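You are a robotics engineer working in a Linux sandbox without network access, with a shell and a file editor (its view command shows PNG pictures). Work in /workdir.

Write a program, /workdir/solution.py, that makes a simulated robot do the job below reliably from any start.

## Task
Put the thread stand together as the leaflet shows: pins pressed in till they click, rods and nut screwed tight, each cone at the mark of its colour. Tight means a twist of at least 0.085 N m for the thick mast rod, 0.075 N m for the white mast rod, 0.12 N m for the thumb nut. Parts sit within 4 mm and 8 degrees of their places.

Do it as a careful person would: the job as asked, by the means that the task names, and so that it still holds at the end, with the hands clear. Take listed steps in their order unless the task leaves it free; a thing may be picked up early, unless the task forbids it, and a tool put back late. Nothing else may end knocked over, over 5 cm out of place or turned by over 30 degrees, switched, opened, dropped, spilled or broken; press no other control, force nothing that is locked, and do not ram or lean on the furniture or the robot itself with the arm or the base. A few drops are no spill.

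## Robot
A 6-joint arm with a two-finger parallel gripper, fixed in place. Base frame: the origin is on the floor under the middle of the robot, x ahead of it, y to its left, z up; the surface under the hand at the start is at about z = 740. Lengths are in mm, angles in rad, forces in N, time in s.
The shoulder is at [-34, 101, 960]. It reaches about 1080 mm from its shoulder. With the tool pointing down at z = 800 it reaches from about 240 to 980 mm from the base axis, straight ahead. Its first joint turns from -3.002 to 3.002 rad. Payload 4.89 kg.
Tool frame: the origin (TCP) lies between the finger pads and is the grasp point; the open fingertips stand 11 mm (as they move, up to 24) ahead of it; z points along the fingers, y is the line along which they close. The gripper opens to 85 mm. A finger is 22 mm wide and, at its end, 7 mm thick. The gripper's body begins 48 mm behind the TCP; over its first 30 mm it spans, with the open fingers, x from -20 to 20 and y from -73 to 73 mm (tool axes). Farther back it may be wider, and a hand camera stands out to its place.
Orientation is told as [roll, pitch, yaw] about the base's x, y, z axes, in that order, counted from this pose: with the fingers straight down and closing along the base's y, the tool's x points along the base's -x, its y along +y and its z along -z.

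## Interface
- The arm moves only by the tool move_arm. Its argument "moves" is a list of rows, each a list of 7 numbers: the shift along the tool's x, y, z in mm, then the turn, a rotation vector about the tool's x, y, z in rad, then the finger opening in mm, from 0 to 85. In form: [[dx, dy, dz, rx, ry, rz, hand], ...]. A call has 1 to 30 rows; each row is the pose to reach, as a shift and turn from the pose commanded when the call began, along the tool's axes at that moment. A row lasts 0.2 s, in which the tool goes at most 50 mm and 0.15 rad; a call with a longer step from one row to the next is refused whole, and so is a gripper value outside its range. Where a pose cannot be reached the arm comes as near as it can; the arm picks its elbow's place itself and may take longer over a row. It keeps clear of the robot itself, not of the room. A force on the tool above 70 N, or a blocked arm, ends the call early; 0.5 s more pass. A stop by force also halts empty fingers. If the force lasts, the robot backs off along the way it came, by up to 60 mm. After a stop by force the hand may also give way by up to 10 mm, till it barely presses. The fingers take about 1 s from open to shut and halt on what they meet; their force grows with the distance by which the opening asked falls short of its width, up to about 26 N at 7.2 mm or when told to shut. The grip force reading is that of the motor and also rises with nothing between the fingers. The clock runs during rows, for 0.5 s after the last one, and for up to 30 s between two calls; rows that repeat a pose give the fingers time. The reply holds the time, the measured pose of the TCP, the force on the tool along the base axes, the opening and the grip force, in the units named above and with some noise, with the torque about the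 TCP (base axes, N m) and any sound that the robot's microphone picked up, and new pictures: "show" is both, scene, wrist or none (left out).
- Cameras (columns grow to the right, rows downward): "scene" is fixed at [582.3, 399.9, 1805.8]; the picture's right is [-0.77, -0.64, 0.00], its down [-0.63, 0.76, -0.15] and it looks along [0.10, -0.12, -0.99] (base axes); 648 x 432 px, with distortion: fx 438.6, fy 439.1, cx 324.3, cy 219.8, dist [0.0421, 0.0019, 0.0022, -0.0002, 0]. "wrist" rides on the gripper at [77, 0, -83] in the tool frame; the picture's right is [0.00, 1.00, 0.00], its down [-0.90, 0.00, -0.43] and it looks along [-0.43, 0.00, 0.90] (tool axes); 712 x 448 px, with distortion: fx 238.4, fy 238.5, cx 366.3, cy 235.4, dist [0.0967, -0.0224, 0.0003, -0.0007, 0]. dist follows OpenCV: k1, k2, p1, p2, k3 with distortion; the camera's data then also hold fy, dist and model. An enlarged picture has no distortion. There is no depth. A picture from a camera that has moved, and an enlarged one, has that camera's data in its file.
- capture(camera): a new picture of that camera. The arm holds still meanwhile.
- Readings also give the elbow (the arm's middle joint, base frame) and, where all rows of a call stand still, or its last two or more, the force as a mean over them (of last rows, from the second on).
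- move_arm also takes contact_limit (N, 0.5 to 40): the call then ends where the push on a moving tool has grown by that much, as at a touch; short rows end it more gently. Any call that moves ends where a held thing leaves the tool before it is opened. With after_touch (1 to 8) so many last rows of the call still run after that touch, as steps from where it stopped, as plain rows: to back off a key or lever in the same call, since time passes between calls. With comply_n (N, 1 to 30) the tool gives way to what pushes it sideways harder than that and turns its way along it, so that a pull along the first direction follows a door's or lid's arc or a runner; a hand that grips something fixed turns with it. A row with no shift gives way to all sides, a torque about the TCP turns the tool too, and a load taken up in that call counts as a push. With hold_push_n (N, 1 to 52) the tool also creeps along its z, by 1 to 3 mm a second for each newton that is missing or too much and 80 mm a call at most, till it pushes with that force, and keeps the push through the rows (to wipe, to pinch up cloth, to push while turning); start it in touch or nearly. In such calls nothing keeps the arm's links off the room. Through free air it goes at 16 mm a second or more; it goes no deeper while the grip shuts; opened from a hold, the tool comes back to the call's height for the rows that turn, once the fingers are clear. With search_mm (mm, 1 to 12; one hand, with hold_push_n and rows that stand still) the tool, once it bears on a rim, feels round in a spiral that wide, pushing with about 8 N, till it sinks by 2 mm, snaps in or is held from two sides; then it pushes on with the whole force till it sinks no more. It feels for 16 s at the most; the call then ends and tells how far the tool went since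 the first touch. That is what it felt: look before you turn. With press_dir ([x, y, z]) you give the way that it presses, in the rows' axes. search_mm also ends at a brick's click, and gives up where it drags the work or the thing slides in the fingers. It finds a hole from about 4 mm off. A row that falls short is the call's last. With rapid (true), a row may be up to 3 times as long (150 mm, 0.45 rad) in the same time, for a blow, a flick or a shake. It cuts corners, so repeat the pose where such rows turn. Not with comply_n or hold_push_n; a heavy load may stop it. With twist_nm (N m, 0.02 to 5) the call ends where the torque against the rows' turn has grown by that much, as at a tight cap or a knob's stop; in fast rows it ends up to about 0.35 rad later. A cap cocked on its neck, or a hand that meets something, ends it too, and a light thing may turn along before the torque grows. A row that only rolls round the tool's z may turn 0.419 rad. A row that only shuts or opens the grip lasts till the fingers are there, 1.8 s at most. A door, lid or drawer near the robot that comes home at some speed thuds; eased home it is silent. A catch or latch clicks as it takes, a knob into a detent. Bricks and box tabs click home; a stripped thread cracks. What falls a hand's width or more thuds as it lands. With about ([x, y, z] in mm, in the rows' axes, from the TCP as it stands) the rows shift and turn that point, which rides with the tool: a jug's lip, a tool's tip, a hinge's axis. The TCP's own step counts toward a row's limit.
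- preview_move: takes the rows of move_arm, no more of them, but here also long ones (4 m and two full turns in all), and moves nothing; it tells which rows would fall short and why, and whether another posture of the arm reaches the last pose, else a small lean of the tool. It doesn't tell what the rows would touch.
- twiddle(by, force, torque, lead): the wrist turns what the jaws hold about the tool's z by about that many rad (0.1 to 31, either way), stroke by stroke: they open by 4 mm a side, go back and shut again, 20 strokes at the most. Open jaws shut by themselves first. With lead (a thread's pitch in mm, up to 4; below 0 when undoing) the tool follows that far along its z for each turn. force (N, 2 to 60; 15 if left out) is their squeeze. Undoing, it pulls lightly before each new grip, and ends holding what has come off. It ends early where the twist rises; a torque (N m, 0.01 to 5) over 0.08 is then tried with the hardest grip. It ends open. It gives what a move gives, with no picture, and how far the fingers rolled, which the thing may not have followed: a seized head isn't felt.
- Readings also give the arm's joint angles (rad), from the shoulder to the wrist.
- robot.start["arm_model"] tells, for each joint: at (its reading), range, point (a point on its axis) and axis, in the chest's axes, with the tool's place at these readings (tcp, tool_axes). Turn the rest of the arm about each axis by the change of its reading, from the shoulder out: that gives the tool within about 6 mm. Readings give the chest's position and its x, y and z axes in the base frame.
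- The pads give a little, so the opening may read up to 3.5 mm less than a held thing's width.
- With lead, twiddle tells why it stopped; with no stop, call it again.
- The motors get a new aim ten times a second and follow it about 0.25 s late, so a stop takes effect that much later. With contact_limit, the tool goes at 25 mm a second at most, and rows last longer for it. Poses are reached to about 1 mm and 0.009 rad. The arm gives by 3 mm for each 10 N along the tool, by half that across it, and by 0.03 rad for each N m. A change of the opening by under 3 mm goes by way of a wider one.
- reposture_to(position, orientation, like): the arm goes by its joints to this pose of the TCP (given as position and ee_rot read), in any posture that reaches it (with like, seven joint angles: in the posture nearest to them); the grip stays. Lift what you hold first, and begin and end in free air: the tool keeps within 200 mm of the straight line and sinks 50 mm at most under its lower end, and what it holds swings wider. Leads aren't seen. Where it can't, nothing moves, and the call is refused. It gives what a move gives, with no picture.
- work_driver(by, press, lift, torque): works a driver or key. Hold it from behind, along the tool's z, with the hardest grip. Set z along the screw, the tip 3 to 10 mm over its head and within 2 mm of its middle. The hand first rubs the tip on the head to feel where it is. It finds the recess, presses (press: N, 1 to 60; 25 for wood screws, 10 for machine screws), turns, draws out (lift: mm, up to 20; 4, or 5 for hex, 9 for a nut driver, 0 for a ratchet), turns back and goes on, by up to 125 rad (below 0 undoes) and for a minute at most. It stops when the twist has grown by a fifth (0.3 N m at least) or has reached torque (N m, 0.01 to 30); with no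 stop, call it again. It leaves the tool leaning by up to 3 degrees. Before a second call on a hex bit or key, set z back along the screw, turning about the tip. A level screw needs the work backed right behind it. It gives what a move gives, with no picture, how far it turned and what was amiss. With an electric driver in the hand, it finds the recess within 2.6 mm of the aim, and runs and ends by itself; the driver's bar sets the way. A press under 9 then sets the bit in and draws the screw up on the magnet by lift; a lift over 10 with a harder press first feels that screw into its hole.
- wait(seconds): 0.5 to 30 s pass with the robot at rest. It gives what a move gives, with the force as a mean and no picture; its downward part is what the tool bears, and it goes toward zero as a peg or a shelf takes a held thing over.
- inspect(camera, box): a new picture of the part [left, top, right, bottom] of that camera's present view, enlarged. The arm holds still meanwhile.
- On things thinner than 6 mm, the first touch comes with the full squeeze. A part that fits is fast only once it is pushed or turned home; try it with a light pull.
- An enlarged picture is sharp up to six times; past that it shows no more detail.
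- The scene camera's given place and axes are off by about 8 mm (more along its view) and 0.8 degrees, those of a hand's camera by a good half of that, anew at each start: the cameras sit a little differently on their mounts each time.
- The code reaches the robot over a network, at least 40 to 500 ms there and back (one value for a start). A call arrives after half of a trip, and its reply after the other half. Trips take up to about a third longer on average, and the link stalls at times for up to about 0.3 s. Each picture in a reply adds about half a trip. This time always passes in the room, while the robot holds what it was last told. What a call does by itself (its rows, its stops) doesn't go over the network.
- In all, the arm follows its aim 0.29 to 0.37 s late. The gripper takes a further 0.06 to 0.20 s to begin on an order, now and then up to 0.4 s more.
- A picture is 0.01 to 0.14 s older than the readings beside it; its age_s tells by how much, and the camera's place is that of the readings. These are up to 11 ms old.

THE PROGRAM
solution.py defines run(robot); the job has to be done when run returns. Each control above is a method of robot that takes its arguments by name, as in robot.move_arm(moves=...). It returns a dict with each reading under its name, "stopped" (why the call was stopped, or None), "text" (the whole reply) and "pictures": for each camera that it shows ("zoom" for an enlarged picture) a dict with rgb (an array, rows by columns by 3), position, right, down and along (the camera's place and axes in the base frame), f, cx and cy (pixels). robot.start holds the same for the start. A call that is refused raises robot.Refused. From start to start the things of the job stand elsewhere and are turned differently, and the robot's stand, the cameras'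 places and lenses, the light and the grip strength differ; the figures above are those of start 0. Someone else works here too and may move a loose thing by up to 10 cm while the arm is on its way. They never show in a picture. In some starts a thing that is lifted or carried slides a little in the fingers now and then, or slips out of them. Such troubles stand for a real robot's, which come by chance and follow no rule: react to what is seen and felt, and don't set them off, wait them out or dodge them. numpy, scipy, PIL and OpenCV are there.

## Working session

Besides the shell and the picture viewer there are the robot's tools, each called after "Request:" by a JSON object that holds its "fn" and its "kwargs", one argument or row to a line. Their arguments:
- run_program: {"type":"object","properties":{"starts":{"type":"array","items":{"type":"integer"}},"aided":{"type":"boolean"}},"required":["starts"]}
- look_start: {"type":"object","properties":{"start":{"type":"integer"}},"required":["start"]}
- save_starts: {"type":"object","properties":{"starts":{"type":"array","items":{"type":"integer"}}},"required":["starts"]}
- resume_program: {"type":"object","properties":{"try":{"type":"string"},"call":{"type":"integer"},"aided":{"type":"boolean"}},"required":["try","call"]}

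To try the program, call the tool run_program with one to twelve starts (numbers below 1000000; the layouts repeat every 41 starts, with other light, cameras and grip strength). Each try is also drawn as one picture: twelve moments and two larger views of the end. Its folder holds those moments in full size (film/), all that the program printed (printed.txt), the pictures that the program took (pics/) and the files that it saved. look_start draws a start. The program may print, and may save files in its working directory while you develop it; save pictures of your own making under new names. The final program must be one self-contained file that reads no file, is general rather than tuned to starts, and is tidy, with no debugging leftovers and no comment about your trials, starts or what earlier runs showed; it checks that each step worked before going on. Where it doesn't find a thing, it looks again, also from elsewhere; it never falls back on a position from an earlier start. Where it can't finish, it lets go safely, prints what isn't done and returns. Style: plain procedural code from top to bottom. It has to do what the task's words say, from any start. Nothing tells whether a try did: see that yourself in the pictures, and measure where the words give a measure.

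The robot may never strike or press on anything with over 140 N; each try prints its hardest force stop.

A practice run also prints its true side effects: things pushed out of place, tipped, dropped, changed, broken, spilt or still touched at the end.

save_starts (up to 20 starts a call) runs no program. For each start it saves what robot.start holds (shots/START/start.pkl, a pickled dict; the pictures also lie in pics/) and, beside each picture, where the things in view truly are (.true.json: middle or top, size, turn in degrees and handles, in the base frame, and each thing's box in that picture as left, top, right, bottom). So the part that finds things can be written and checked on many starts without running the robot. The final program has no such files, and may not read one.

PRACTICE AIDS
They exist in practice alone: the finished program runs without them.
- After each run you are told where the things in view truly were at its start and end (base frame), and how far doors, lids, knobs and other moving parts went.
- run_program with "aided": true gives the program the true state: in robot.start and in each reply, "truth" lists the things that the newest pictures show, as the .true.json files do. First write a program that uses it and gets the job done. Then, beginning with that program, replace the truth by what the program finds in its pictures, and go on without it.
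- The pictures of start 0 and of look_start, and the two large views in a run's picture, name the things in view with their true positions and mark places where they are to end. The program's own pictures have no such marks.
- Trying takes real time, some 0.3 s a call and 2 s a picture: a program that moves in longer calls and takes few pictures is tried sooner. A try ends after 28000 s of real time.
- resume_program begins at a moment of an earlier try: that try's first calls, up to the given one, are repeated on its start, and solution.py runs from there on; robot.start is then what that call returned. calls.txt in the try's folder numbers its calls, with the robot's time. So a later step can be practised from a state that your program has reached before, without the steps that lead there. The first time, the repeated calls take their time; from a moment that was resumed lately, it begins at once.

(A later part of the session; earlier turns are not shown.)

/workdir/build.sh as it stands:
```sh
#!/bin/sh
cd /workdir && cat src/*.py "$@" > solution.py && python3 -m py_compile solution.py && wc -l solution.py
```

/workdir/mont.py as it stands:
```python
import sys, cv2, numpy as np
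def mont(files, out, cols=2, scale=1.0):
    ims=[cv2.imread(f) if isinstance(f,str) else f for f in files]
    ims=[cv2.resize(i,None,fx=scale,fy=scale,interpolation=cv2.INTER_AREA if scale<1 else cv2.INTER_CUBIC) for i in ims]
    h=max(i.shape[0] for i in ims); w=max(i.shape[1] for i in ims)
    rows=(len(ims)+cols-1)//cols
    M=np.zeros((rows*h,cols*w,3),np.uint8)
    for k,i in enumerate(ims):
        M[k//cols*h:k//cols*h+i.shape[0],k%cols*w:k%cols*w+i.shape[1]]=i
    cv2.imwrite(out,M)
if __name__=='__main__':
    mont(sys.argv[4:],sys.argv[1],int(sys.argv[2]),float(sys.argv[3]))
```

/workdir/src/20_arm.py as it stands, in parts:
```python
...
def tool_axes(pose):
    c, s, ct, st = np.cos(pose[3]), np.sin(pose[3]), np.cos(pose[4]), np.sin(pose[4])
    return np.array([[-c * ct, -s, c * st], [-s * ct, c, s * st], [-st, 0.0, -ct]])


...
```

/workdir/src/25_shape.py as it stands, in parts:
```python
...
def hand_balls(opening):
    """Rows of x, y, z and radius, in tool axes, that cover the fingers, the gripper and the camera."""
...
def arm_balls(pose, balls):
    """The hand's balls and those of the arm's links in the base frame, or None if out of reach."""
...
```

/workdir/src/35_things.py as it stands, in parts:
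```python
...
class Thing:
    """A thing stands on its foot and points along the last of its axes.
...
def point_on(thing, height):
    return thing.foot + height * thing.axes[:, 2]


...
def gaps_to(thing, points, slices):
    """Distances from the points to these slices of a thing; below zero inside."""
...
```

```bash
cd /workdir && cat src/70_fit.py src/90_main.py; cat tr.sh; ls runs | tail -20
```

```text
# ---------------------------------------------------------------- fitting the parts

# Heights of a part's foot over the foot of its support: where they first meet, where it rests when
# lowered, and where it ends.
SEATS = {"thick rod": (28, 23, 16), "pin": (16, 13, 5), "holder": (70, 11, 11), "cone": (70, 11.5, 11.5),
         "white rod": (97, 92.5, 85), "ring": (96, 76, 76), "nut": (96, 94, 88)}
# The least twist that counts as tight, and the twist aimed for.
TWISTS = {"thick rod": (0.085, 0.19), "white rod": (0.075, 0.18), "nut": (0.12, 0.19)}
TWIST_MARGIN = 0.035
# Where to feel for the hole, ahead of and beside the place seen.
NUDGES = 1.5 * np.array([(0, 0), (1, 0), (-1, 0), (0, 1), (0, -1), (2, 0), (-2, 0), (1, 1), (-1, -1),
                         (-1, 1), (1, -1), (3, 0), (-3, 0)])
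HOVER = 50.0


def seat_point(step, height):
    return step.support.foot + step.support.axes @ [*step.offset[:2], height]


def spoke_error(job, ring):
    """How far the ring has to turn for its spokes to pass between the cones."""
    return wrap(bearing(job.base.axes[:, 0]) + np.pi / 3 - bearing(ring.axes[:, 0]), 2 * np.pi / 3)


def choose_seating(job, step):
    """The poses over the part's place and in it, or None where the hand has no room there."""
    rim, _, end = SEATS[step.kind]
    middle = natural_yaw(step.support.foot) + (1.2 if step.kind in TWISTS else 0.0)
    yaws = natural_yaw(step.support.foot) + YAWS
    if step.kind == "ring":
        yaws = middle + wrap(job.pose[3] + spoke_error(job, job.held) + THIRDS - middle)
    options = [(0.8 * abs(yaw - middle),
                [holding_pose(job, seat_point(step, height), yaw) for height in (rim + HOVER, end)]) for yaw in yaws]
    return roomiest(job, options, hand_balls(job.grip_width + 14), known_things(job, job.held, job.base, step.support))


def locate_rim(job, step):
    """Where the held part's foot has to meet its support, as the hand camera sees it from here."""
    rim = SEATS[step.kind][0]
    if step.support is job.base:
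        return seat_point(step, rim)
    support = copy(step.support)
    quality = fit_things(take_hand_picture(job, corners_of(support, 3)), [support],
                         level_freedoms(3.5)[:2] + lean_freedoms(0.015), known_things(job, step.support),
                         seat_point(step, rim), spacing=1.0)
    return point_on(support if quality > SURE_MATCH else step.support, rim)


def touch_down(job, point, yaw, reach):
    """Lower the held part's foot on a point, and at most so far past it. Returns how far past it is then."""
    over = holding_pose(job, point + 4 * UP, yaw)
    if job.pose[2] < over[2] + 10:
        go(job, np.array([*job.pose[:2], max(over[2], job.pose[2] + 3), *job.pose[3:]]), step=4.0)
        over[2] = job.pose[2]
        go(job, over, step=4.0)
    elif move(job, over, step=5.0, contact_limit=4):
        return point[2] - job.held.foot[2]
    move(job, holding_pose(job, point - reach * UP, yaw), step=1.0, contact_limit=3)
    return point[2] - job.held.foot[2]


def slide_down(job, step):
    """Lower the held part along its support till it rests. Returns whether that is where it belongs."""
    rest = seat_point(step, SEATS[step.kind][1])[2]
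    for _ in range(10):
        give_way(job, (1, 1, 0))
        start = job.tcp[2]
        if not move(job, shifted(job.pose, (rest - 1.5 - job.held.foot[2]) * UP), step=2.0, contact_limit=6):
            break
        if start - job.tcp[2] < 0.8 and job.held.foot[2] < rest + 4:
            break
    give_way(job)
    return job.held.foot[2] < rest + 8


def holds_against_pull(job):
    """Whether the held part stays where it is when it is pulled lightly."""
    give_way(job)
    level = job.tcp[2]
    for _ in range(14):
        go(job, shifted(job.pose, UP), step=1.0, settle=3)
        if job.tcp[2] > level + 2.5:
            return False
        if job.reply["mean force"][2] < -4.5:
            break
    give_way(job)
    return True


def press_held_pin(job, step):
    """Press the pin in by the grip on it. Returns whether it holds."""
    give_way(job, (1, 1, 0))
    job.sounds = ""
    travel_left = job.held.foot[2] - seat_point(step, SEATS["pin"][2])[2]
    go(job, shifted(job.pose, -(travel_left + 5) * UP), step=0.8, settle=3)
    holds = holds_against_pull(job)
    step.fast = holds and "snap" in job.sounds
    return holds


def press_with_fingertips(job, step):
    """Press a pin that stands in its socket till it is home."""
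    set_fingers(job, 0)
    home = seat_point(step, SEATS["pin"][2] + step.part.shape.height) + fingertip_lead(0) * UP
    options = [(abs(yaw), [hand_pose(home + height * UP, natural_yaw(home) + yaw) for height in (40, 0)])
               for yaw in YAWS]
    path = roomiest(job, options, hand_balls(0), known_things(job, step.part))
    if path is None:
        raise Trouble("there is no room to press the pin")
    travel(job, path[0])
    move(job, shifted(path[1], -9 * UP), step=1.5, contact_limit=22)
    left = job.tcp[2] - home[2]
    go_gently(job, path[0])
    if abs(left) > 2:
        raise Trouble("the pin does not go home")


def start_thread(job, step):
    """Give the held part its first half turn on the stud. Returns whether the thread has caught."""
    others = [thing for thing in known_things(job, job.held, job.base, step.support) if thing.kind != "ring"]
    for _ in range(4):
        give_way(job, (1, 1, 0))
        foot = job.pose[:3] + tool_axes(job.pose) @ job.grip_foot
        stroke = [holding_pose(job, foot - 0.3 * angle * UP, job.pose[3] - angle) for angle in (0.3, 0.6, 0.9)]
        gaps = path_gaps(job, [job.pose, *stroke], hand_balls(job.grip_width + 14), others)
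        if gaps is None or gaps.min() < 2 * TIGHT:
            break
        go(job, *stroke, step=8.0)
    return holds_against_pull(job)


def gauge_grip(job, point, yaw):
    """Touch the held part down beside its hole; that tells how far it stands out of the fingers.
    Returns whether the picture agrees."""
    aside = max(6.0, 0.6 * job.held.shape.slices[0, 2]) * heading(yaw + np.pi / 2)
    shortfall = touch_down(job, point + aside, yaw, 14)
    job.grip_foot += shortfall * job.grip_axes[:, 2]
    go(job, shifted(job.pose, 4 * UP), step=2.0)
    go_gently(job, holding_pose(job, point + (12 if abs(shortfall) < 1 else HOVER) * UP, yaw))
    return abs(shortfall) < 1 or measure_grip(job, slides=())


def follow_chamfer(job, level):
    """Press the held part lightly on the hole's edge and yield to it, till its foot is below the level."""
    for _ in range(6):
        if job.held.foot[2] < level:
            break
        go(job, shifted(job.pose, (mean_force(job) - 5 * UP) * 0.25), step=0.8)


def feel_into_place(job, step):
    """Lower the held part where its place was seen, then round about, till it goes in. Returns whether it did."""
    rim, rest, _ = SEATS[step.kind]
    point = locate_rim(job, step)
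    yaw = job.pose[3] + (spoke_error(job, job.held) if step.kind == "ring" else 0.0)
    if step.kind != "cone" and not gauge_grip(job, point, yaw):
        return False
    finish = press_held_pin if step.kind == "pin" else start_thread if step.kind in TWISTS else slide_down
    inside = min(0.7 * (rim - rest), 8)
    for nudge in NUDGES:
        depth = touch_down(job, point + turned(yaw) @ [*nudge, 0], yaw, inside + 7)
        if depth < -2.5:
            job.grip_foot += max(depth, -20) * job.grip_axes[:, 2]
            return False
        if depth > 0.5:
            follow_chamfer(job, point[2] - inside)
        if job.held.foot[2] < point[2] - inside:
            return finish(job, step)
    return False


def seat_part(job, step):
    """Bring the held part to its place on the stand and leave it there."""
    thing = job.held
    rim, rest, end = SEATS[step.kind]
    for _ in range(3):
        path = choose_seating(job, step)
        if path is None or abs(path[0][4]) > (0.25 if step.kind in TWISTS else 0.8):
            break
        travel(job, path[0])
        locate_stand(job)
        if measure_grip(job) and feel_into_place(job, step):
            thing.foot = seat_point(step, end if step.fast else rest)
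            thing.axes = turned(bearing(thing.axes[:, 0]))
            return let_go(job, "seated")
        if move(job, shifted(job.pose, (seat_point(step, rim + HOVER) - thing.foot)[2] * UP), step=5.0,
                contact_limit=9) and thing.foot[2] < seat_point(step, rim)[2]:
            give_way(job)
            let_go(job, "unseen")
            raise Trouble(f"the {thing.name} sticks")
    put_on_table(job)
    raise Trouble(f"the {thing.name} has to be gripped anew")


def mean_twist(job, readings):
    twists = []
    for _ in range(readings):
        mean_force(job, 0.5)
        twists.append(job.reply["ft_torque"][2])
    return np.mean(twists)


def come_over(job, thing, yaw):
    """Put the open fingers round a part that is on the stand, centred on it."""
    height, _, opening = GRIPS[thing.kind]
    set_fingers(job, opening)
    pose = hand_pose(point_on(thing, height + PAD_LEAD), yaw)
    travel(job, lifted(pose, moving_balls(job), height_span(thing)[1] + 16))
    confirm(job, take_hand_picture(job, corners_of(thing)), [thing], level_freedoms(4))
    straddle(job, thing, hand_pose(point_on(thing, height + PAD_LEAD), yaw))


def screw_tight(job, step):
    """Run the part down its thread, then turn on in small steps till the measured twist reaches
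    its target or, where the pads slip before that, has been well over the least several times.
    The hand yields to the force on it, so that it does not lift or drag the stand."""
    thing, (least, target) = step.part, TWISTS[step.kind]
    come_over(job, thing, natural_yaw(thing.foot) + 1.2)
    for _ in range(6):
        note_reply(job, job.robot.twiddle(by=25, force=25, torque=0.08, lead=1.0))
        adopt_measured_pose(job)
        job.opening = job.width
        if job.reply["stopped"]:
            break
    thing.foot = np.array([*thing.foot[:2], seat_point(step, SEATS[step.kind][2])[2]])
    set_fingers(job, GRIPS[thing.kind][2])
    pose = hand_pose(point_on(thing, GRIPS[thing.kind][0] + PAD_LEAD), natural_yaw(thing.foot) + 1.0)
    go(job, pose, step=8.0)
    slack = mean_twist(job, 8)
    set_fingers(job, 0)
    twists, start = [0.0] * 5, job.pose[3]
    while twists[-1] < target and sorted(twists)[-5] < least + TWIST_MARGIN and start - job.pose[3] < 2.0:
        give, turn = 0.5 * ARM_GIVE * job.reply["wrist_force"], np.clip((target - twists[-1]) * 0.6, 0.04, 0.07)
        go(job, job.pose + [*give, -turn, 0], step=8.0)
        twists.append((mean_twist(job, 6) if job.reply["ft_torque"][2] > least else 0.0) - slack)
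    set_fingers(job, GRIPS[thing.kind][2])
    rise_from(job, thing)
    if twists[-1] < target and np.mean(sorted(twists)[-3:]) < least + TWIST_MARGIN / 2:
        raise Trouble(f"the {thing.name} does not get tight")


def is_in_place(job, step):
    thing = step.part
    return (np.linalg.norm(thing.foot - seat_point(step, SEATS[step.kind][2])) < 3.5 and thing.axes[2, 2] > 0.995
            and (step.kind != "ring" or abs(spoke_error(job, thing)) < 0.1))


def shows_in_place(job, step):
    thing = step.part
    thing.foot = seat_point(step, SEATS[step.kind][2])
    freedoms = lean_freedoms(0.1) if step.kind == "pin" else loose_freedoms(thing, 4)
    return confirm(job, take_hand_picture(job, corners_of(thing)), [thing], freedoms) and is_in_place(job, step)


def check_seated(job, step):
    """Make sure that the part sits in its place; after screwing, and in doubt, the base is measured first."""
    if step.kind in TWISTS or not shows_in_place(job, step):
        look_over_stand(job)
        if not shows_in_place(job, step):
            step.part.place = "unseen"
            raise Trouble(f"the {step.name} does not show in its place")


def do_step(job, step):
    """Take a step on from wherever its part is now."""
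    if job.held not in (None, step.part):
        put_on_table(job)
    if step.part.place == "unseen":
        search(job, step.part, seat_point(step, 0))
        if is_in_place(job, step):
            step.part.place = "done" if step.fast or step.kind not in (*TWISTS, "pin") else "seated"
    if step.part.place == "loose":
        step.fast = False
        pick_up(job, step.part)
    if step.part.place == "held":
        seat_part(job, step)
    if step.part.place == "seated":
        if not step.fast and step.kind == "pin":
            press_with_fingertips(job, step)
        elif not step.fast and step.kind in TWISTS:
            screw_tight(job, step)
        step.fast = True
        check_seated(job, step)
    step.part.place = "done"


# ---------------------------------------------------------------- the job

def leaflet_steps():
    """The steps in their order. Each part goes on the part of an earlier step, or on the base."""
    def step(kind, after=None, colour=None, offset=np.zeros(3)):
        return SimpleNamespace(kind=kind, colour=colour, name=f"{colour} {kind}" if colour else kind,
                               after=after, offset=offset, support=None, part=None, fast=False)
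    thick_rod = step("thick rod")
    pins = [step("pin", offset=SOCKET_RADIUS * heading(angle)) for angle in THIRDS]
    white_rod = step("white rod", thick_rod)
    return [thick_rod, *pins, *(step("holder", pin) for pin in pins),
            *(step("cone", pin, colour) for pin, colour in zip(pins, COLOURS)),
            white_rod, step("ring", white_rod), step("nut", white_rod)]


def next_step(job, steps):
    """The next step, with its part and its support. Of parts of one kind, the nearest goes first."""
    waiting = [step for step in steps if step.part is None]
    choices = [(step, thing) for step in waiting for thing in job.things
               if step.kind == waiting[0].kind and thing.name == step.name and thing.place in ("loose", "unseen")]
    step, part = min(choices, key=lambda pair: (pair[1].place == "unseen", np.linalg.norm(pair[1].foot - SHOULDER)))
    step.part, step.support = part, step.after.part if step.after else job.base
    return step


def start_job(robot, steps):
    job = SimpleNamespace(robot=robot, sounds="", opening=85.0, held=None, table=TABLE_HEIGHT, barriers=[],
                          mount=np.zeros(6), scene_mount=np.zeros(6), hand_wood=None)
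    note_reply(job, robot.start)
    adopt_measured_pose(job)
    job.trust = 12
    job.hand_picture, job.hand_picture_tcp, job.hand_picture_axes = robot.start["pictures"]["wrist"], job.tcp, job.axes
    job.things = [Thing(kind, job.tcp, colour=colour, place="unseen") for kind, colour in
                  [("base", None), ("rack", None), *((step.kind, step.colour) for step in steps)]]
    job.base, job.rack = job.things[:2]
    job.parking = parking_pose(job)
    return job


def persist(job, tries, action, *arguments):
    """Do an action, and begin it anew from what is then seen if it does not work out."""
    for remaining in reversed(range(tries)):
        try:
            return action(job, *arguments)
        except (Trouble, job.robot.Refused) as trouble:
            if not remaining:
                raise Trouble(trouble) from None
            print(f"Trying again: {trouble}.")


def check_stand(job, steps):
    """Make sure that the cones, the ring and the nut still sit in their places."""
    set_fingers(job, 85)
    look_over_stand(job)
    for step in steps:
        if step.kind in ("cone", "ring", "nut") and not shows_in_place(job, step):
            raise Trouble(f"the {step.name} does not show in its place")


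def withdraw(job):
    """Put down what the hand holds and take the hand clear of the work."""
    if job.held:
        put_on_table(job)
    draw_back(job)


def run(robot):
    steps = leaflet_steps()
    job = start_job(robot, steps)
    try:
        persist(job, 3, get_bearings)
        for thing in far_parts(job):
            persist(job, 8, bring_nearer, thing)
        for _ in steps:
            persist(job, 10, do_step, next_step(job, steps))
        persist(job, 2, check_stand, steps)
        print("The thread stand is assembled.")
    except Trouble as trouble:
        undone = [step.name for step in steps if step.part is None or step.part.place != "done"]
        print(f"Stopped: {trouble}. Not done: {', '.join(undone) or 'the last check'}.")
    try:
        persist(job, 3, withdraw)
    except Trouble as trouble:
        print(f"The hand could not be taken clear: {trouble}.")
#!/bin/bash
# tr.sh RUN_startS FROM TO [grep-v pattern]
d=/workdir/runs/$1; [ -d "$d" ] || d=$(ls -d /workdir/runs/$1_* | head -1)
awk -v a=${2:-0} -v b=${3:-9999} '{n=substr($1,2)+0} n>=a && n<=b' $d/trace.txt | grep -v "\. wait\|> choose_\|> travel\|> mean_tw\|> take_aim\|> locate_st\|> refresh\|< choose_\|${4:-zzzz}" | sed "s/{'contact_limit': \([0-9.]*\)}/L\1/; s/stopped in row \([0-9]*\): the force on the tool changed.*/TOUCH r\1/; s/ t=[0-9.]*//; s/ Tz=[-0-9.]*//; s/, / /g; s/tool-frame //; s/ tyaw=.*//; s/\. move/m/; s/  */ /g" | cut -c1-150
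029_start24
029_start25
029_start26
029_start27
029_start28
029_start29
029_start30
029_start31
031_start32
031_start33
031_start34
031_start35
031_start36
031_start37
031_start38
031_start39
031_start40
031_start68
031_start69
031_start99
```

```bash
cd /workdir && ls runs/031_start35 runs/031_start35/film; cat runs/031_start35/printed.txt | head -30; ./tr.sh 031_start35 0 110 | head -150
```

```text
runs/031_start35:
calls.txt
exam033.pkl
exam081.pkl
exam084.pkl
exam111.pkl
exam114.pkl
exam117.pkl
film
film.png
grip046.pkl
grip054.pkl
grip062.pkl
grip092.pkl
grip097.pkl
grip098.pkl
grip124.pkl
grip130.pkl
grip137.pkl
grip144.pkl
grip150.pkl
grip156.pkl
grip162.pkl
grip168.pkl
grip177.pkl
grip184.pkl
pics
printed.txt
solution.py
spots030.png
spots078.png
spots108.png
trace.txt

runs/031_start35/film:
00_0s.png
01_44s.png
02_94s.png
03_149s.png
04_216s.png
05_463s.png
06_637s.png
07_969s.png
08_1133s.png
09_1328s.png
10_1673s.png
11_1888s.png
Trying again: the thick rod slipped out of the fingers.
Trying again: the thick rod has to be gripped anew.
Trying again: the fingers did not shut on the pin.
Trying again: the pin has to be gripped anew.
The thread stand is assembled.
[0] > get_bearings
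[1] m 15 p=[445.6 189.6 1040.0] F=[0.2 -0.8 -0.5] w=85.3 
[11] m 11 p=[467.2 -137.6 1039.8] F=[0.6 -0.1 0.4] w=85.3 
[11] > calibrate_hand_camera
[12] m 8 p=[612.5 -187.8 924.9] F=[-0.1 0.6 -0.1] w=85.3 
[15] m 18 p=[585.1 -185.6 872.2] F=[-0.4 0.1 0.8] w=85.3 
[17] m 18 p=[525.2 -161.1 872.4] F=[-0.2 0.2 0.2] w=85.3 
[19] m 18 p=[562.0 -163.8 873.0] F=[-0.1 -0.4 1.0] w=85.3 
[21] m 18 p=[660.2 -209.2 882.8] F=[1.1 0.9 -0.4] w=85.3 
[23] m 15 p=[614.4 -152.2 854.9] F=[0.4 0.9 0.3] w=85.3 
[24] m 12 L6 p=[615.5 -151.5 802.2] F=[1.2 0.1 -0.6] w=85.3 
[26] m 12 L6 p=[614.6 -152.9 854.6] F=[-0.1 -0.6 -0.4] w=85.3 
[27] m 27 p=[589.0 -194.3 855.3] F=[0.1 -0.5 0.6] w=85.3 
[28] m 12 L6 p=[589.4 -195.5 802.3] F=[0.3 -0.3 -0.2] w=85.3 
[29] < calibrate_hand_camera None 34s
[29] SIGHTED <rack loose [ 595.4 -427.2 739.7] lean0.0> 
[29] SIGHTED <pin loose [ 547.5 -339.4 744.7] lean0.0> 
[29] SIGHTED <pin loose [ 569.1 -378.9 744.7] lean0.0> 
[29] SIGHTED <pin loose [ 590.6 -418.4 744.7] lean0.0> 
[29] SIGHTED <thick rod loose [ 617. -466.7 744.7] lean0.0> 
[29] SIGHTED <white rod loose [ 643.4 -514.9 744.7] lean0.0> 
[29] SIGHTED <holder loose [ 911.8 -295.8 739.7] lean0.0> 
[29] SIGHTED <holder loose [861.8 -40.2 739.7] lean0.0> 
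[29] SIGHTED <ring loose [ 407.8 -301.7 739.7] lean0.0> 
[29] SIGHTED <holder loose [ 754.4 -115.8 739.7] lean0.0> 
[29] SIGHTED <red cone loose [1026. -252.9 739.7] lean0.0> 
[29] SIGHTED <blue cone loose [ 887.5 -161.5 739.7] lean0.0> 
[29] SIGHTED <green cone loose [ 827.6 -309.8 739.7] lean0.0> 
[29] SIGHTED <nut loose [ 645.7 -592.2 739.7] lean0.0> 
[29] < get_bearings None 50s
[29] > far_parts
[29] < far_parts [] 3s
[29] > do_step thick rod
[29] > pick_up <thick rod loose [ 617. -466.7 744.7] lean0.0>
[30] m 1 p=[589.5 -195.5 802.4] F=[0.02 -0.05 -0.09] w=38.4 
[30] > grasp_or_make_room <thick rod loose [ 617. -466.7 744.7] lean0.0>
[30] < grasp_or_make_room [-0.883 0.000 0 0] 0s
[31] m 14 L6 p=[588.6 -195.2 865.8] F=[-0.5 -0.1 0.9] w=38.4 
[32] m 12 p=[616.8 -467.0 879.6] F=[-0.6 -1.2 0.5] w=38.4 
[33] confirm pic 18 <thick rod loose [ 617.2 -466.1 744.7] lean0.0> q=0.76 moved=[0.2 0.6 0. ] 
[33] confirm pic 18 <pin loose [ 568.4 -377.9 744.7] lean0.0> q=0.50 moved=[-0.7 1. 0. ] 
[33] confirm pic 18 <pin loose [ 591.2 -418. 744.7] lean0.0> q=0.95 moved=[0.6 0.4 0. ] 
[33] confirm pic 18 <white rod loose [ 643.7 -514.3 744.7] lean0.0> q=0.71 moved=[0.3 0.6 0. ] 
[34] confirm pic 19 <thick rod loose [ 616.9 -466. 744.7] lean0.0> q=0.93 moved=[-0.2 0. 0. ] 
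[34] > grasp_or_make_room <thick rod loose [ 616.9 -466. 744.7] lean0.0>
[34] < grasp_or_make_room [-0.882 0.000 0 0] 0s
[35] m 15 L4 p=[617.3 -465.7 811.4] F=[0.3 -0.3 1.1] w=38.4 
[36] m 1 p=[617.1 -465.9 811.5] F=[-0.55 -0.32 0.07] w=17.7 
[37] m 6 L6 p=[616.8 -466.4 836.0] F=[0.4 -0.7 -1.9] w=17.7 
[37] > seat_part thick rod
[38] m 18 L6 p=[616.9 -466.0 919.3] F=[0.6 -0.8 -0.8] w=17.7 
[39] m 15 p=[602.4 -172.7 918.8] F=[0.6 0.3 -0.6] w=0.0 stopped in row 15: the held thing left the tool; the commanded pose is now the measured one ['
[41] m 1 p=[602.5 -172.7 918.8] F=[0.29 0.16 0.02] w=19.9 
[41] ! travel the thick rod slipped out of the fingers
[44] DROP the thick rod slipped out of the fingers tcp [ 602.5 -172.7 918.8] base [ 603.3 -172.6 739.7] set()
[44] ! seat_part the thick rod slipped out of the fingers
[44] ! do_step the thick rod slipped out of the fingers
[44] > do_step thick rod
[44] > search <thick rod unseen [ 602.5 -172.6 852. ] lean0.1> [ 603.3 -172.6 739.7]
[45] m 1 p=[602.5 -172.7 918.8] F=[0.02 0.07 -0.12] w=85.2 
[46] m 14 p=[470.1 -131.4 1040.0] F=[0.5 -0.1 0.2] w=85.2 
[47] m 11 p=[445.5 189.4 1040.3] F=[-0.9 -0.1 -0.2] w=85.2 
[57] m 11 p=[469.7 -131.3 1038.7] F=[-0.4 0.3 0.9] w=85.2 
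[57] > new_spots 
[57] < new_spots [[ 570.6 -295.1 739.7] [ 623.1 -482.1 739.7]] 1s
[57] NOTE 2 spots
[57] > examine <thick rod unseen [ 602.5 -172.6 852. ] lean0.1> [ 570.6 -295.1 739.7] [-0.2 0. 1. ]
[58] m 19 p=[561.7 -322.6 892.8] F=[-0.7 -0.7 0.6] w=85.2 
[60] m 20 p=[545.9 -274.5 892.7] F=[0.0 0.7 -0.6] w=85.2 
[62] m 20 p=[595.4 -285.9 893.0] F=[-0.2 -0.8 0.3] w=85.2 
[63] POSTURE pic 33 q=0.85 <thick rod loose [ 612.7 -279.4 748.9] lean90.4> 2 
[64] m 2 p=[593.0 -281.9 870.8] F=[0.3 -0.7 -0.2] w=85.2 
[66] m 20 p=[543.2 -270.0 870.1] F=[-0.9 0.1 -0.4] w=85.2 
[68] m 20 p=[558.4 -320.4 868.9] F=[-0.5 0.1 0.0] w=85.2 
[69] < examine True 27s
[69] NOTE found(lean90 )
[69] < search None 40s
[69] > pick_up <thick rod loose [ 613. -279.4 748.8] lean90.0>
[70] m 1 p=[558.4 -320.4 869.0] F=[0.11 0.05 -0.13] w=38.5 
[70] > grasp_or_make_room <thick rod loose [ 613. -279.4 748.8] lean90.0>
[70] < grasp_or_make_room [0.432 0.750 15 0] 0s
[71] m 13 p=[551.5 -296.1 868.3] F=[-0.3 0.8 -0.4] w=38.5 
[72] confirm pic 37 <thick rod loose [ 613.2 -279.4 748.8] lean90.0> q=0.78 moved=[0.2 0. 0. ] 
[72] confirm pic 37 <pin loose [ 547.6 -338.7 744.7] lean0.0> q=0.80 moved=[0. 0.7 0. ] 
[72] confirm pic 37 <pin loose [ 569.4 -378. 744.7] lean0.0> q=0.86 moved=[ 1. -0.2 0. ] 
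[72] confirm pic 37 <pin loose [ 591.4 -417.4 744.7] lean0.0> q=0.80 moved=[0.1 0.7 0. ] 
[73] confirm pic 38 <thick rod loose [ 613.4 -279.5 748.8] lean90.0> q=0.91 moved=[ 0.2 -0.1 0. ] 
[73] > grasp_or_make_room <thick rod loose [ 613.4 -279.5 748.8] lean90.0>
[73] < grasp_or_make_room [0.435 -0.300 15 0] 1s
[74] m 12 p=[563.1 -290.9 868.5] F=[0.3 0.6 0.2] w=38.5 
[75] confirm pic 39 <thick rod loose [ 612.5 -279.1 748.8] lean90.0> q=0.83 moved=[-0.9 0.4 0. ] 
[75] confirm pic 39 <pin loose [ 547.6 -339.4 744.7] lean0.0> q=0.62 moved=[ 0. -0.6 0. ] 
[75] confirm pic 39 <pin loose [ 569.3 -378.3 744.7] lean0.0> q=0.85 moved=[-0.1 -0.3 0. ] 
[75] confirm pic 39 <pin loose [ 590.3 -416.4 744.7] lean0.0> q=0.64 moved=[-1.1 1. 0. ] 
[75] confirm pic 39 <ring loose [ 407.9 -302.2 739.7] lean0.0> q=0.80 moved=[ 0.2 -0.5 0. ] 
[76] confirm pic 40 <thick rod loose [ 612.7 -279.2 748.8] lean90.0> q=0.89 moved=[ 0.2 -0.1 0. ] 
[76] > grasp_or_make_room <thick rod loose [ 612.7 -279.2 748.8] lean90.0>
[76] < grasp_or_make_room [0.435 0.750 15 0] 0s
[77] m 12 p=[552.1 -295.7 867.9] F=[0.7 0.2 0.0] w=38.5 
[78] confirm pic 41 <thick rod loose [ 612.9 -279.2 748.8] lean90.0> q=0.77 moved=[0.2 0.1 0. ] 
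[78] confirm pic 41 <pin loose [ 547.4 -338.6 744.7] lean0.0> q=0.82 moved=[-0.2 0.8 0. ] 
[78] confirm pic 41 <pin loose [ 569.2 -377.9 744.7] lean0.0> q=0.81 moved=[-0.1 0.4 0. ] 
[78] confirm pic 41 <pin loose [ 591.1 -417.2 744.7] lean0.0> q=0.82 moved=[ 0.8 -0.8 0. ] 
[79] confirm pic 42 <thick rod loose [ 613.1 -279.2 748.8] lean90.0> q=0.92 moved=[ 0.2 -0.1 0. ] 
[79] > grasp_or_make_room <thick rod loose [ 613.1 -279.2 748.8] lean90.0>
[79] < grasp_or_make_room [0.435 -0.300 15 0] 1s
[80] m 12 p=[562.4 -290.6 868.6] F=[-0.2 -0.2 0.5] w=38.5 
[81] confirm pic 43 <thick rod loose [ 612.6 -279.2 748.8] lean90.0> q=0.77 moved=[-0.4 0. 0. ] 
[81] confirm pic 43 <pin loose [ 547.6 -339.4 744.7] lean0.0> q=0.67 moved=[ 0.2 -0.8 0. ] 
[81] confirm pic 43 <pin loose [ 569.3 -378.3 744.7] lean0.0> q=0.68 moved=[ 0.1 -0.3 0. ] 
[81] confirm pic 43 <pin loose [ 590.9 -417.2 744.7] lean0.0> q=0.67 moved=[-0.2 0. 0. ] 
[81] confirm pic 43 <ring loose [ 408. -302.2 739.7] lean0.0> q=0.81 moved=[0.1 0.1 0. ] 
[82] confirm pic 44 <thick rod loose [ 613. -279.3 748.8] lean90.0> q=0.90 moved=[ 0.3 -0.1 0. ] 
[82] > grasp_or_make_room <thick rod loose [ 613. -279.3 748.8] lean90.0>
[82] < grasp_or_make_room [0.434 0.750 15 0] 0s
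[83] m 16 L6 p=[566.8 -291.7 798.2] F=[0.0 0.1 -0.7] w=38.5 
[84] confirm pic 45 <thick rod loose [ 613.3 -279.3 748.8] lean90.0> q=0.94 moved=[ 0.3 -0. 0. ] 
[85] m 8 L4 p=[567.1 -292.6 766.3] F=[-0.7 0.1 -0.2] w=38.5 
[86] m 1 p=[567.0 -292.5 766.5] F=[0.06 0.24 0.62] w=18.3 
[87] m 6 L6 p=[566.4 -291.7 791.2] F=[-0.1 0.6 -2.4] w=18.2 
[87] < pick_up None 30s
[87] > seat_part thick rod
[87] > put_on_table
[88] m 19 L6 p=[566.6 -292.6 879.0] F=[0.8 0.0 -0.9] w=17.9 
[89] m 19 p=[675.4 -344.8 899.7] F=[-0.7 1.1 -0.4] w=17.9 
[90] m 3 L6 p=[676.6 -345.8 891.2] F=[0.1 -0.4 -0.1] w=17.9 
[91] INHAND pic 46 thick rod q0 0.95 q 0.95 moved [0.2 0.7 0.3] lean 2.9
[92] m 18 L6 p=[679.0 -346.2 807.9] F=[0.3 -0.1 -0.6] w=17.9 
[93] m 15 L2.5 p=[679.1 -347.3 788.6] F=[1.2 0.0 0.2] w=17.9 TOUCH r15
[94] > let_go loose
[95] m 1 p=[679.1 -347.3 788.6] F=[-0.01 0.11 0.26] w=32.2 
[96] m 20 L6 p=[680.6 -347.3 881.0] F=[-0.2 0.3 0.4] w=32.2 
[96] < put_on_table None 22s
[96] ! seat_part the thick rod has to be gripped anew
[96] ! do_step the thick rod has to be gripped anew
[96] > do_step thick rod
[96] > pick_up <thick rod loose [ 667.3 -333.4 739.8] lean0.2>
[97] m 1 p=[680.6 -347.3 881.0] F=[-0.27 0.04 -0.01] w=38.2 
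[97] > grasp_or_make_room <thick rod loose [ 667.3 -333.4 739.8] lean0.2>
[97] < grasp_or_make_room [-0.697 0.000 0 0] 0s
[98] m 10 p=[667.8 -334.8 875.6] F=[0.5 0.3 0.5] w=38.2 
[99] confirm pic 47 <thick rod loose [ 667.9 -333.3 739.8] lean0.2> q=0.76 moved=[0.6 0.1 0. ] 
[99] UNCONFIRMED pic 47 <pin loose [ 547.6 -339.4 744.7] lean0.0> q=0.27 moved=[0. 0. 0.] 
[100] confirm pic 48 <pin loose [ 548.1 -348.6 744.7] lean0.0> q=0.63 moved=[ 0.5 -9.3 0. ] 
[100] UNCONFIRMED pic 48 <pin loose [ 569.3 -378.3 744.7] lean0.0> q=0.36 moved=[0. 0. 0.] 
[101] UNCONFIRMED pic 49 <pin loose [ 569.3 -378.3 744.7] lean0.0> q=0.40 moved=[0. 0. 0.] 
[101] UNCONFIRMED pic 49 <pin loose [ 590.9 -417.2 744.7] lean0.0> q=0.18 moved=[0. 0. 0.] 
[102] UNCONFIRMED pic 50 <pin loose [ 590.9 -417.2 744.7] lean0.0> q=0.27 moved=[0. 0. 0.] 
[103] confirm pic 51 <pin loose [ 610.7 -507.8 744.7] lean0.0> q=0.56 moved=[0. 1. 0.] 
[103] SIGHTED <pin loose [ 610.7 -507.8 744.7] lean0.0> 
```

View /workdir/runs/031_start35/film.png

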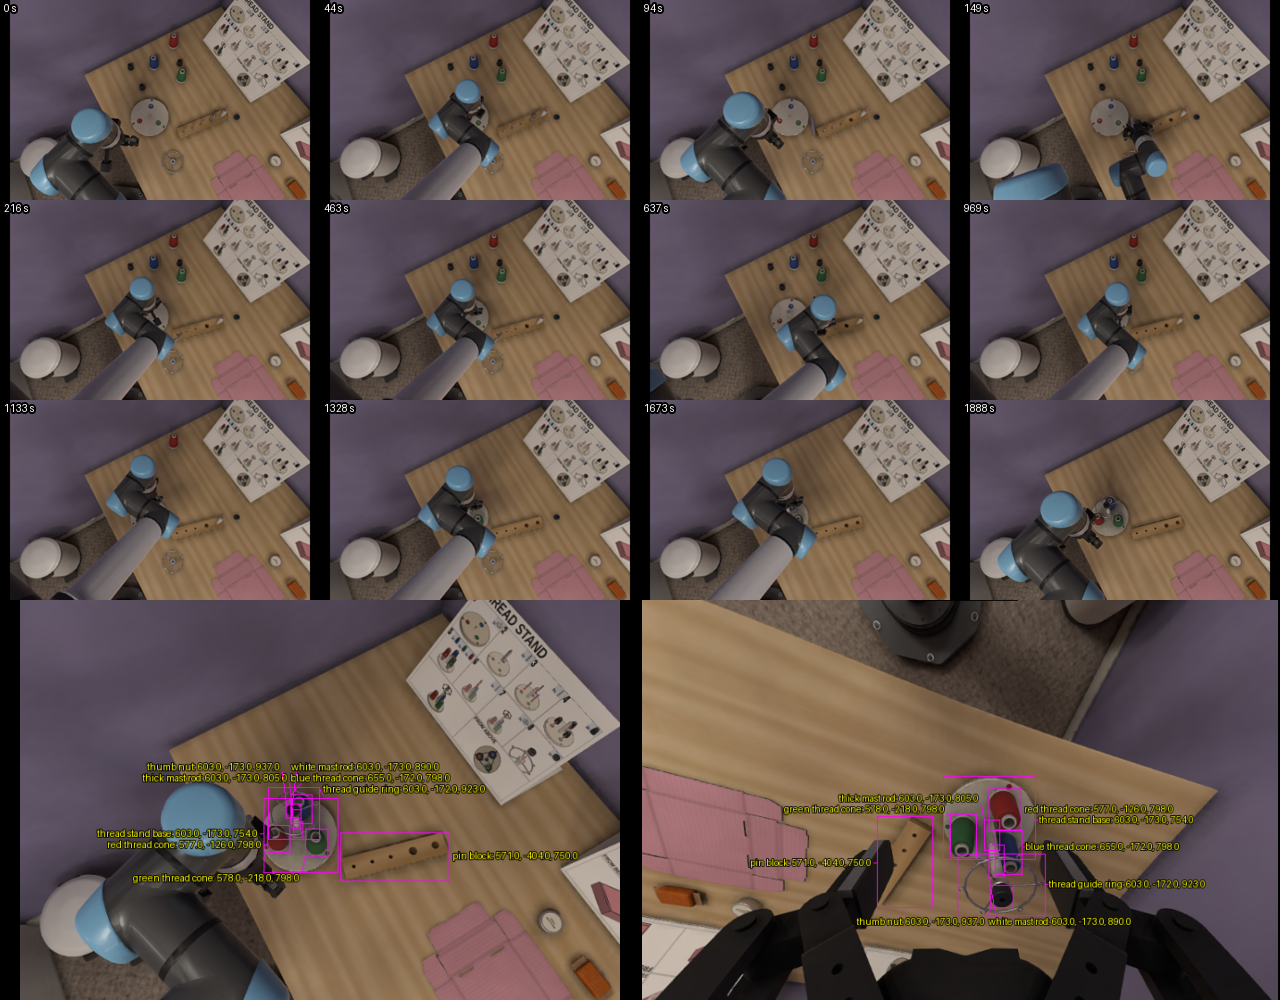

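```bash
cd /workdir && cat pic.py | head -30; python3 pic.py 031_start35 43 45 46 47; grep -n "^8[0-9]\b\|^9[0-9]\b" runs/031_start35/calls.txt | cut -c1-200 | head -24; ./tr.sh 031_start35 100 135 | head -60
```

```text
import glob,sys
from mont import mont
d=sys.argv[1]; d=d if '_' in d else sorted(glob.glob(f'runs/{d}_*'))[0].split('/')[1]
f=[x for x in sorted(glob.glob(f'runs/{d}/pics/*.png'),key=lambda x:int(x.split('/')[-1].split('_')[0])) if not x.split('/')[-1].startswith('000')]
import cv2,numpy as np
ims=[]
for i in sys.argv[2:]:
    im=cv2.imread(f[int(i)-1]); im=np.clip((im/255.)**0.75*280,0,255).astype(np.uint8); cv2.putText(im,i,(5,20),0,0.7,(0,255,255),2); ims.append(im)
mont(ims,'tmp/a.png',2 if len(ims)<=4 else 3,1.0 if len(ims)<=4 else 0.75)
80:80 144.1 s move_arm
81:81 144.2 s capture
82:82 144.3 s inspect
83:83 148.8 s move_arm
84:84 148.9 s inspect
85:85 151.2 s move_arm
86:86 152.7 s move_arm
87:87 154.5 s move_arm
88:88 159.1 s move_arm
89:89 163.5 s move_arm
90:90 164.8 s move_arm
91:91 164.8 s inspect
92:92 169.4 s move_arm
93:93 173.0 s move_arm
94:94 174.2 s wait
95:95 175.4 s move_arm
96:96 180.1 s move_arm
97:97 181.1 s move_arm
98:98 183.9 s move_arm
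99:99 184.0 s capture
[100] confirm pic 48 <pin loose [ 548.1 -348.6 744.7] lean0.0> q=0.63 moved=[ 0.5 -9.3 0. ] 
[100] UNCONFIRMED pic 48 <pin loose [ 569.3 -378.3 744.7] lean0.0> q=0.36 moved=[0. 0. 0.] 
[101] UNCONFIRMED pic 49 <pin loose [ 569.3 -378.3 744.7] lean0.0> q=0.40 moved=[0. 0. 0.] 
[101] UNCONFIRMED pic 49 <pin loose [ 590.9 -417.2 744.7] lean0.0> q=0.18 moved=[0. 0. 0.] 
[102] UNCONFIRMED pic 50 <pin loose [ 590.9 -417.2 744.7] lean0.0> q=0.27 moved=[0. 0. 0.] 
[103] confirm pic 51 <pin loose [ 610.7 -507.8 744.7] lean0.0> q=0.56 moved=[0. 1. 0.] 
[103] SIGHTED <pin loose [ 610.7 -507.8 744.7] lean0.0> 
[104] confirm pic 52 <thick rod loose [ 667.7 -333.4 739.8] lean0.2> q=0.96 moved=[-0.2 -0. 0. ] 
[104] > grasp_or_make_room <thick rod loose [ 667.7 -333.4 739.8] lean0.2>
[104] < grasp_or_make_room [-0.696 0.000 0 0] 0s
[105] m 15 L4 p=[668.0 -333.7 807.1] F=[0.5 -0.3 -0.1] w=38.2 
[106] m 1 p=[668.0 -333.8 807.2] F=[-0.19 -0.29 0.32] w=17.4 
[107] m 6 L6 p=[666.9 -334.5 832.6] F=[0.1 0.9 -0.4] w=17.4 
[107] > seat_part thick rod
[108] m 19 L6 p=[668.0 -334.5 919.6] F=[-0.1 0.3 -0.5] w=17.4 
[109] m 14 p=[603.6 -172.6 920.6] F=[0.2 0.0 -1.4] w=17.4 
[110] m 8 L6 p=[603.7 -173.0 885.1] F=[0.3 0.5 -1.5] w=17.4 
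[111] confirm pic 53 <base done [ 603.4 -172.4 739.7] lean0.0> q=0.99 moved=[0.1 0.2 0. ] 
[112] INHAND pic 54 thick rod q0 0.93 q 0.93 moved [-1. 0.2 0. ] lean 0.1
[112] > feel_into_place thick rod
[112] > gauge_grip [ 603.4 -172.4 767.7] 0.677
[112] > touch_down [ 599.6 -167.7 767.7] 0.677 14
[113] m 11 L4 p=[599.3 -167.9 839.2] F=[0.2 -0.5 -0.6] w=17.4 
[114] m 19 L3 p=[599.4 -168.6 835.1] F=[0.7 0.8 -0.6] w=17.4 TOUCH r6
[114] < touch_down 0.072 3s
[115] m 3 p=[599.4 -168.8 840.2] F=[-0.7 0.7 -1.2] w=17.4 
[116] m 3 L6 p=[602.1 -172.6 847.6] F=[0.0 -0.6 -0.6] w=17.4 
[116] < gauge_grip True 5s
[116] > touch_down [ 603.4 -172.4 767.7] 0.677 10.500
[117] m 2 p=[603.1 -172.7 850.7] F=[0.3 -0.4 -1.2] w=17.4 
[118] m 2 p=[603.1 -172.7 850.7] F=[0.4 0.3 1.0] w=17.4 
[119] m 14 L3 p=[603.2 -172.7 837.7] F=[-0.3 0.2 -0.2] w=17.4 
[120] m 14 L3 p=[603.0 -173.2 829.7] F=[-1.0 0.8 0.7] w=17.4 TOUCH r10
[120] < touch_down 5.401 7s
[120] > follow_chamfer 764.229
[120] > start_thread thick rod
[122] m 8 p=[603.1 -173.2 829.5] F=[0.2 -3.6 -3.3] w=17.4 
[124] m 2 p=[603.0 -173.2 829.5] F=[0.7 -3.4 -3.3] w=17.4 
[125] m 8 p=[603.0 -173.4 829.4] F=[-0.1 -4.3 -2.9] w=17.4 
[127] m 2 p=[602.9 -173.3 829.4] F=[0.5 -4.2 -2.6] w=17.4 
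[128] m 8 p=[602.9 -173.3 829.2] F=[-3.8 -2.1 -0.3] w=17.4 
[130] m 2 p=[602.9 -173.4 829.2] F=[-3.6 -0.3 -0.5] w=17.4 
[131] m 8 p=[602.7 -173.2 828.9] F=[-2.4 2.3 -1.3] w=17.4 
[131] > holds_against_pull
[133] m 2 p=[602.6 -173.2 828.9] F=[-0.7 0.7 -0.3] w=17.4 
[134] m 4 p=[602.6 -173.2 828.9] F=[-0.4 0.27 0.29] w=17.4 
[135] m 4 p=[602.6 -173.2 828.9] F=[0.22 -0.1 -2.63] w=17.4 
```

View /workdir/tmp/a.png

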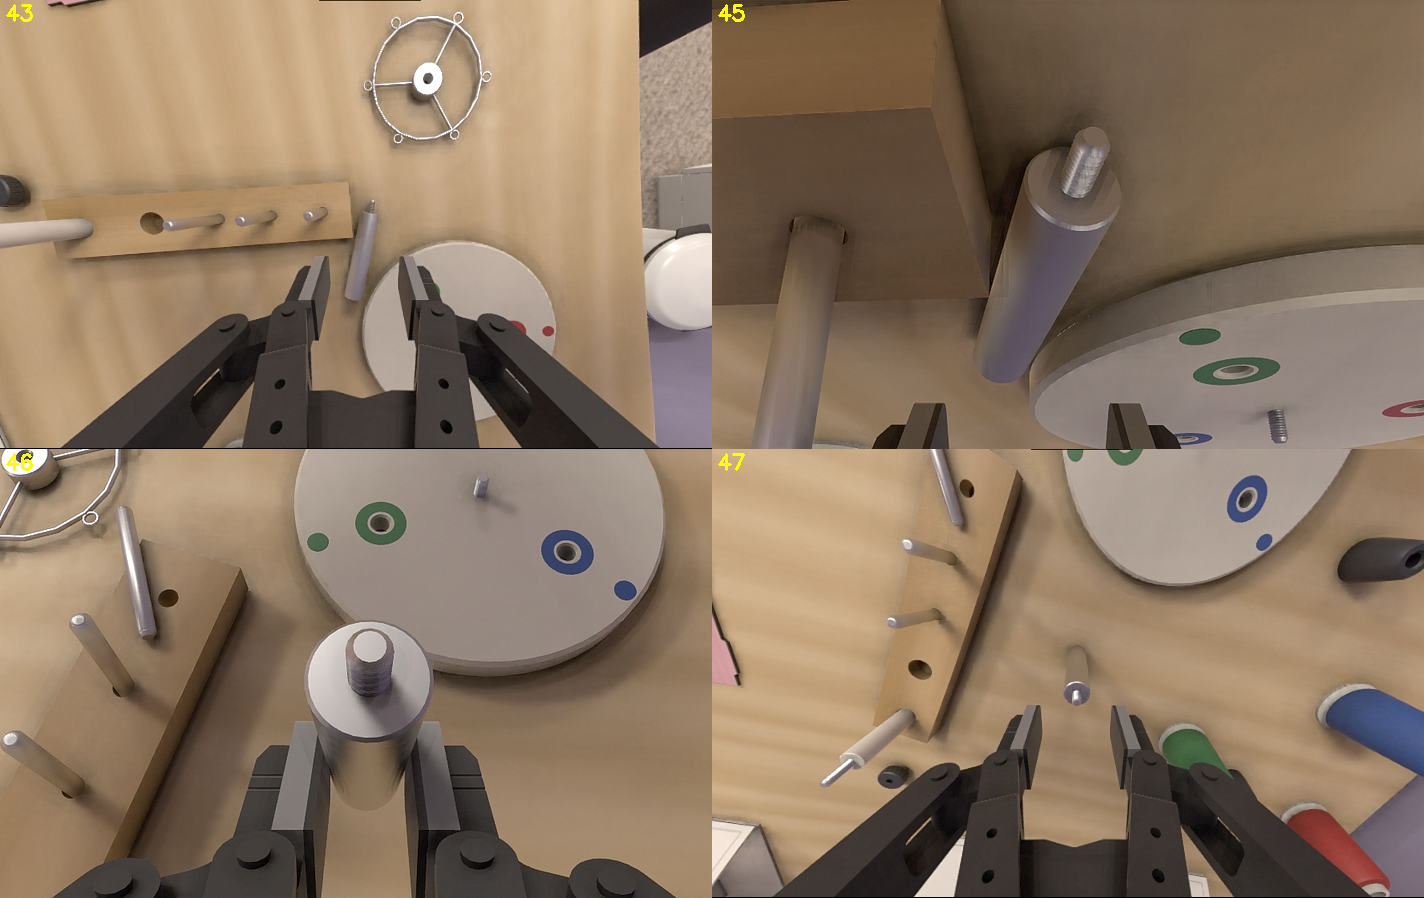

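```bash
cd /workdir && ./build.sh && cat > dev/drawhand.py <<'EOF'
import sys; sys.path.insert(0,'.')
import numpy as np, cv2, solution as s
ims=[]
for o in (8,18,26,38,52,85):
    im=np.full((520,420,3),255,np.uint8); k=2.6
    for x,y,z,r in s.hand_balls(o):
        cv2.circle(im,(int(210+k*y),int(420+k*z)),max(1,int(k*r)),(200,120,0) if r else (0,0,200),1)
    cv2.circle(im,(int(210-k*34.4),int(420-k*60.7)),int(4*k),(0,160,0),-1)
    cv2.putText(im,str(o),(5,20),0,0.7,(0,0,0),2)
    ims.append(im)
cv2.imwrite('tmp/a.png',np.vstack([np.hstack(ims[:3]),np.hstack(ims[3:])]))
pose=np.array([567.0,-292.5,766.5,0.434,0.75])
pin=s.Thing('pin',[547.6,-339.4,744.7])
for o in (38,18):
    b=s.arm_balls(pose,s.hand_balls(o)); print(o,(s.gaps_to(pin,b[:,:3],pin.shape.bulk)-b[:,3]).min())
print((s.point_on(pin,70)-pose[:3])@s.tool_axes(pose))
EOF
python3 dev/drawhand.py
```

```text
1942 solution.py
38 3.278418874266082
18 1.4630292450660072
[ -5.54612717 -34.39418344 -60.70824177]
```

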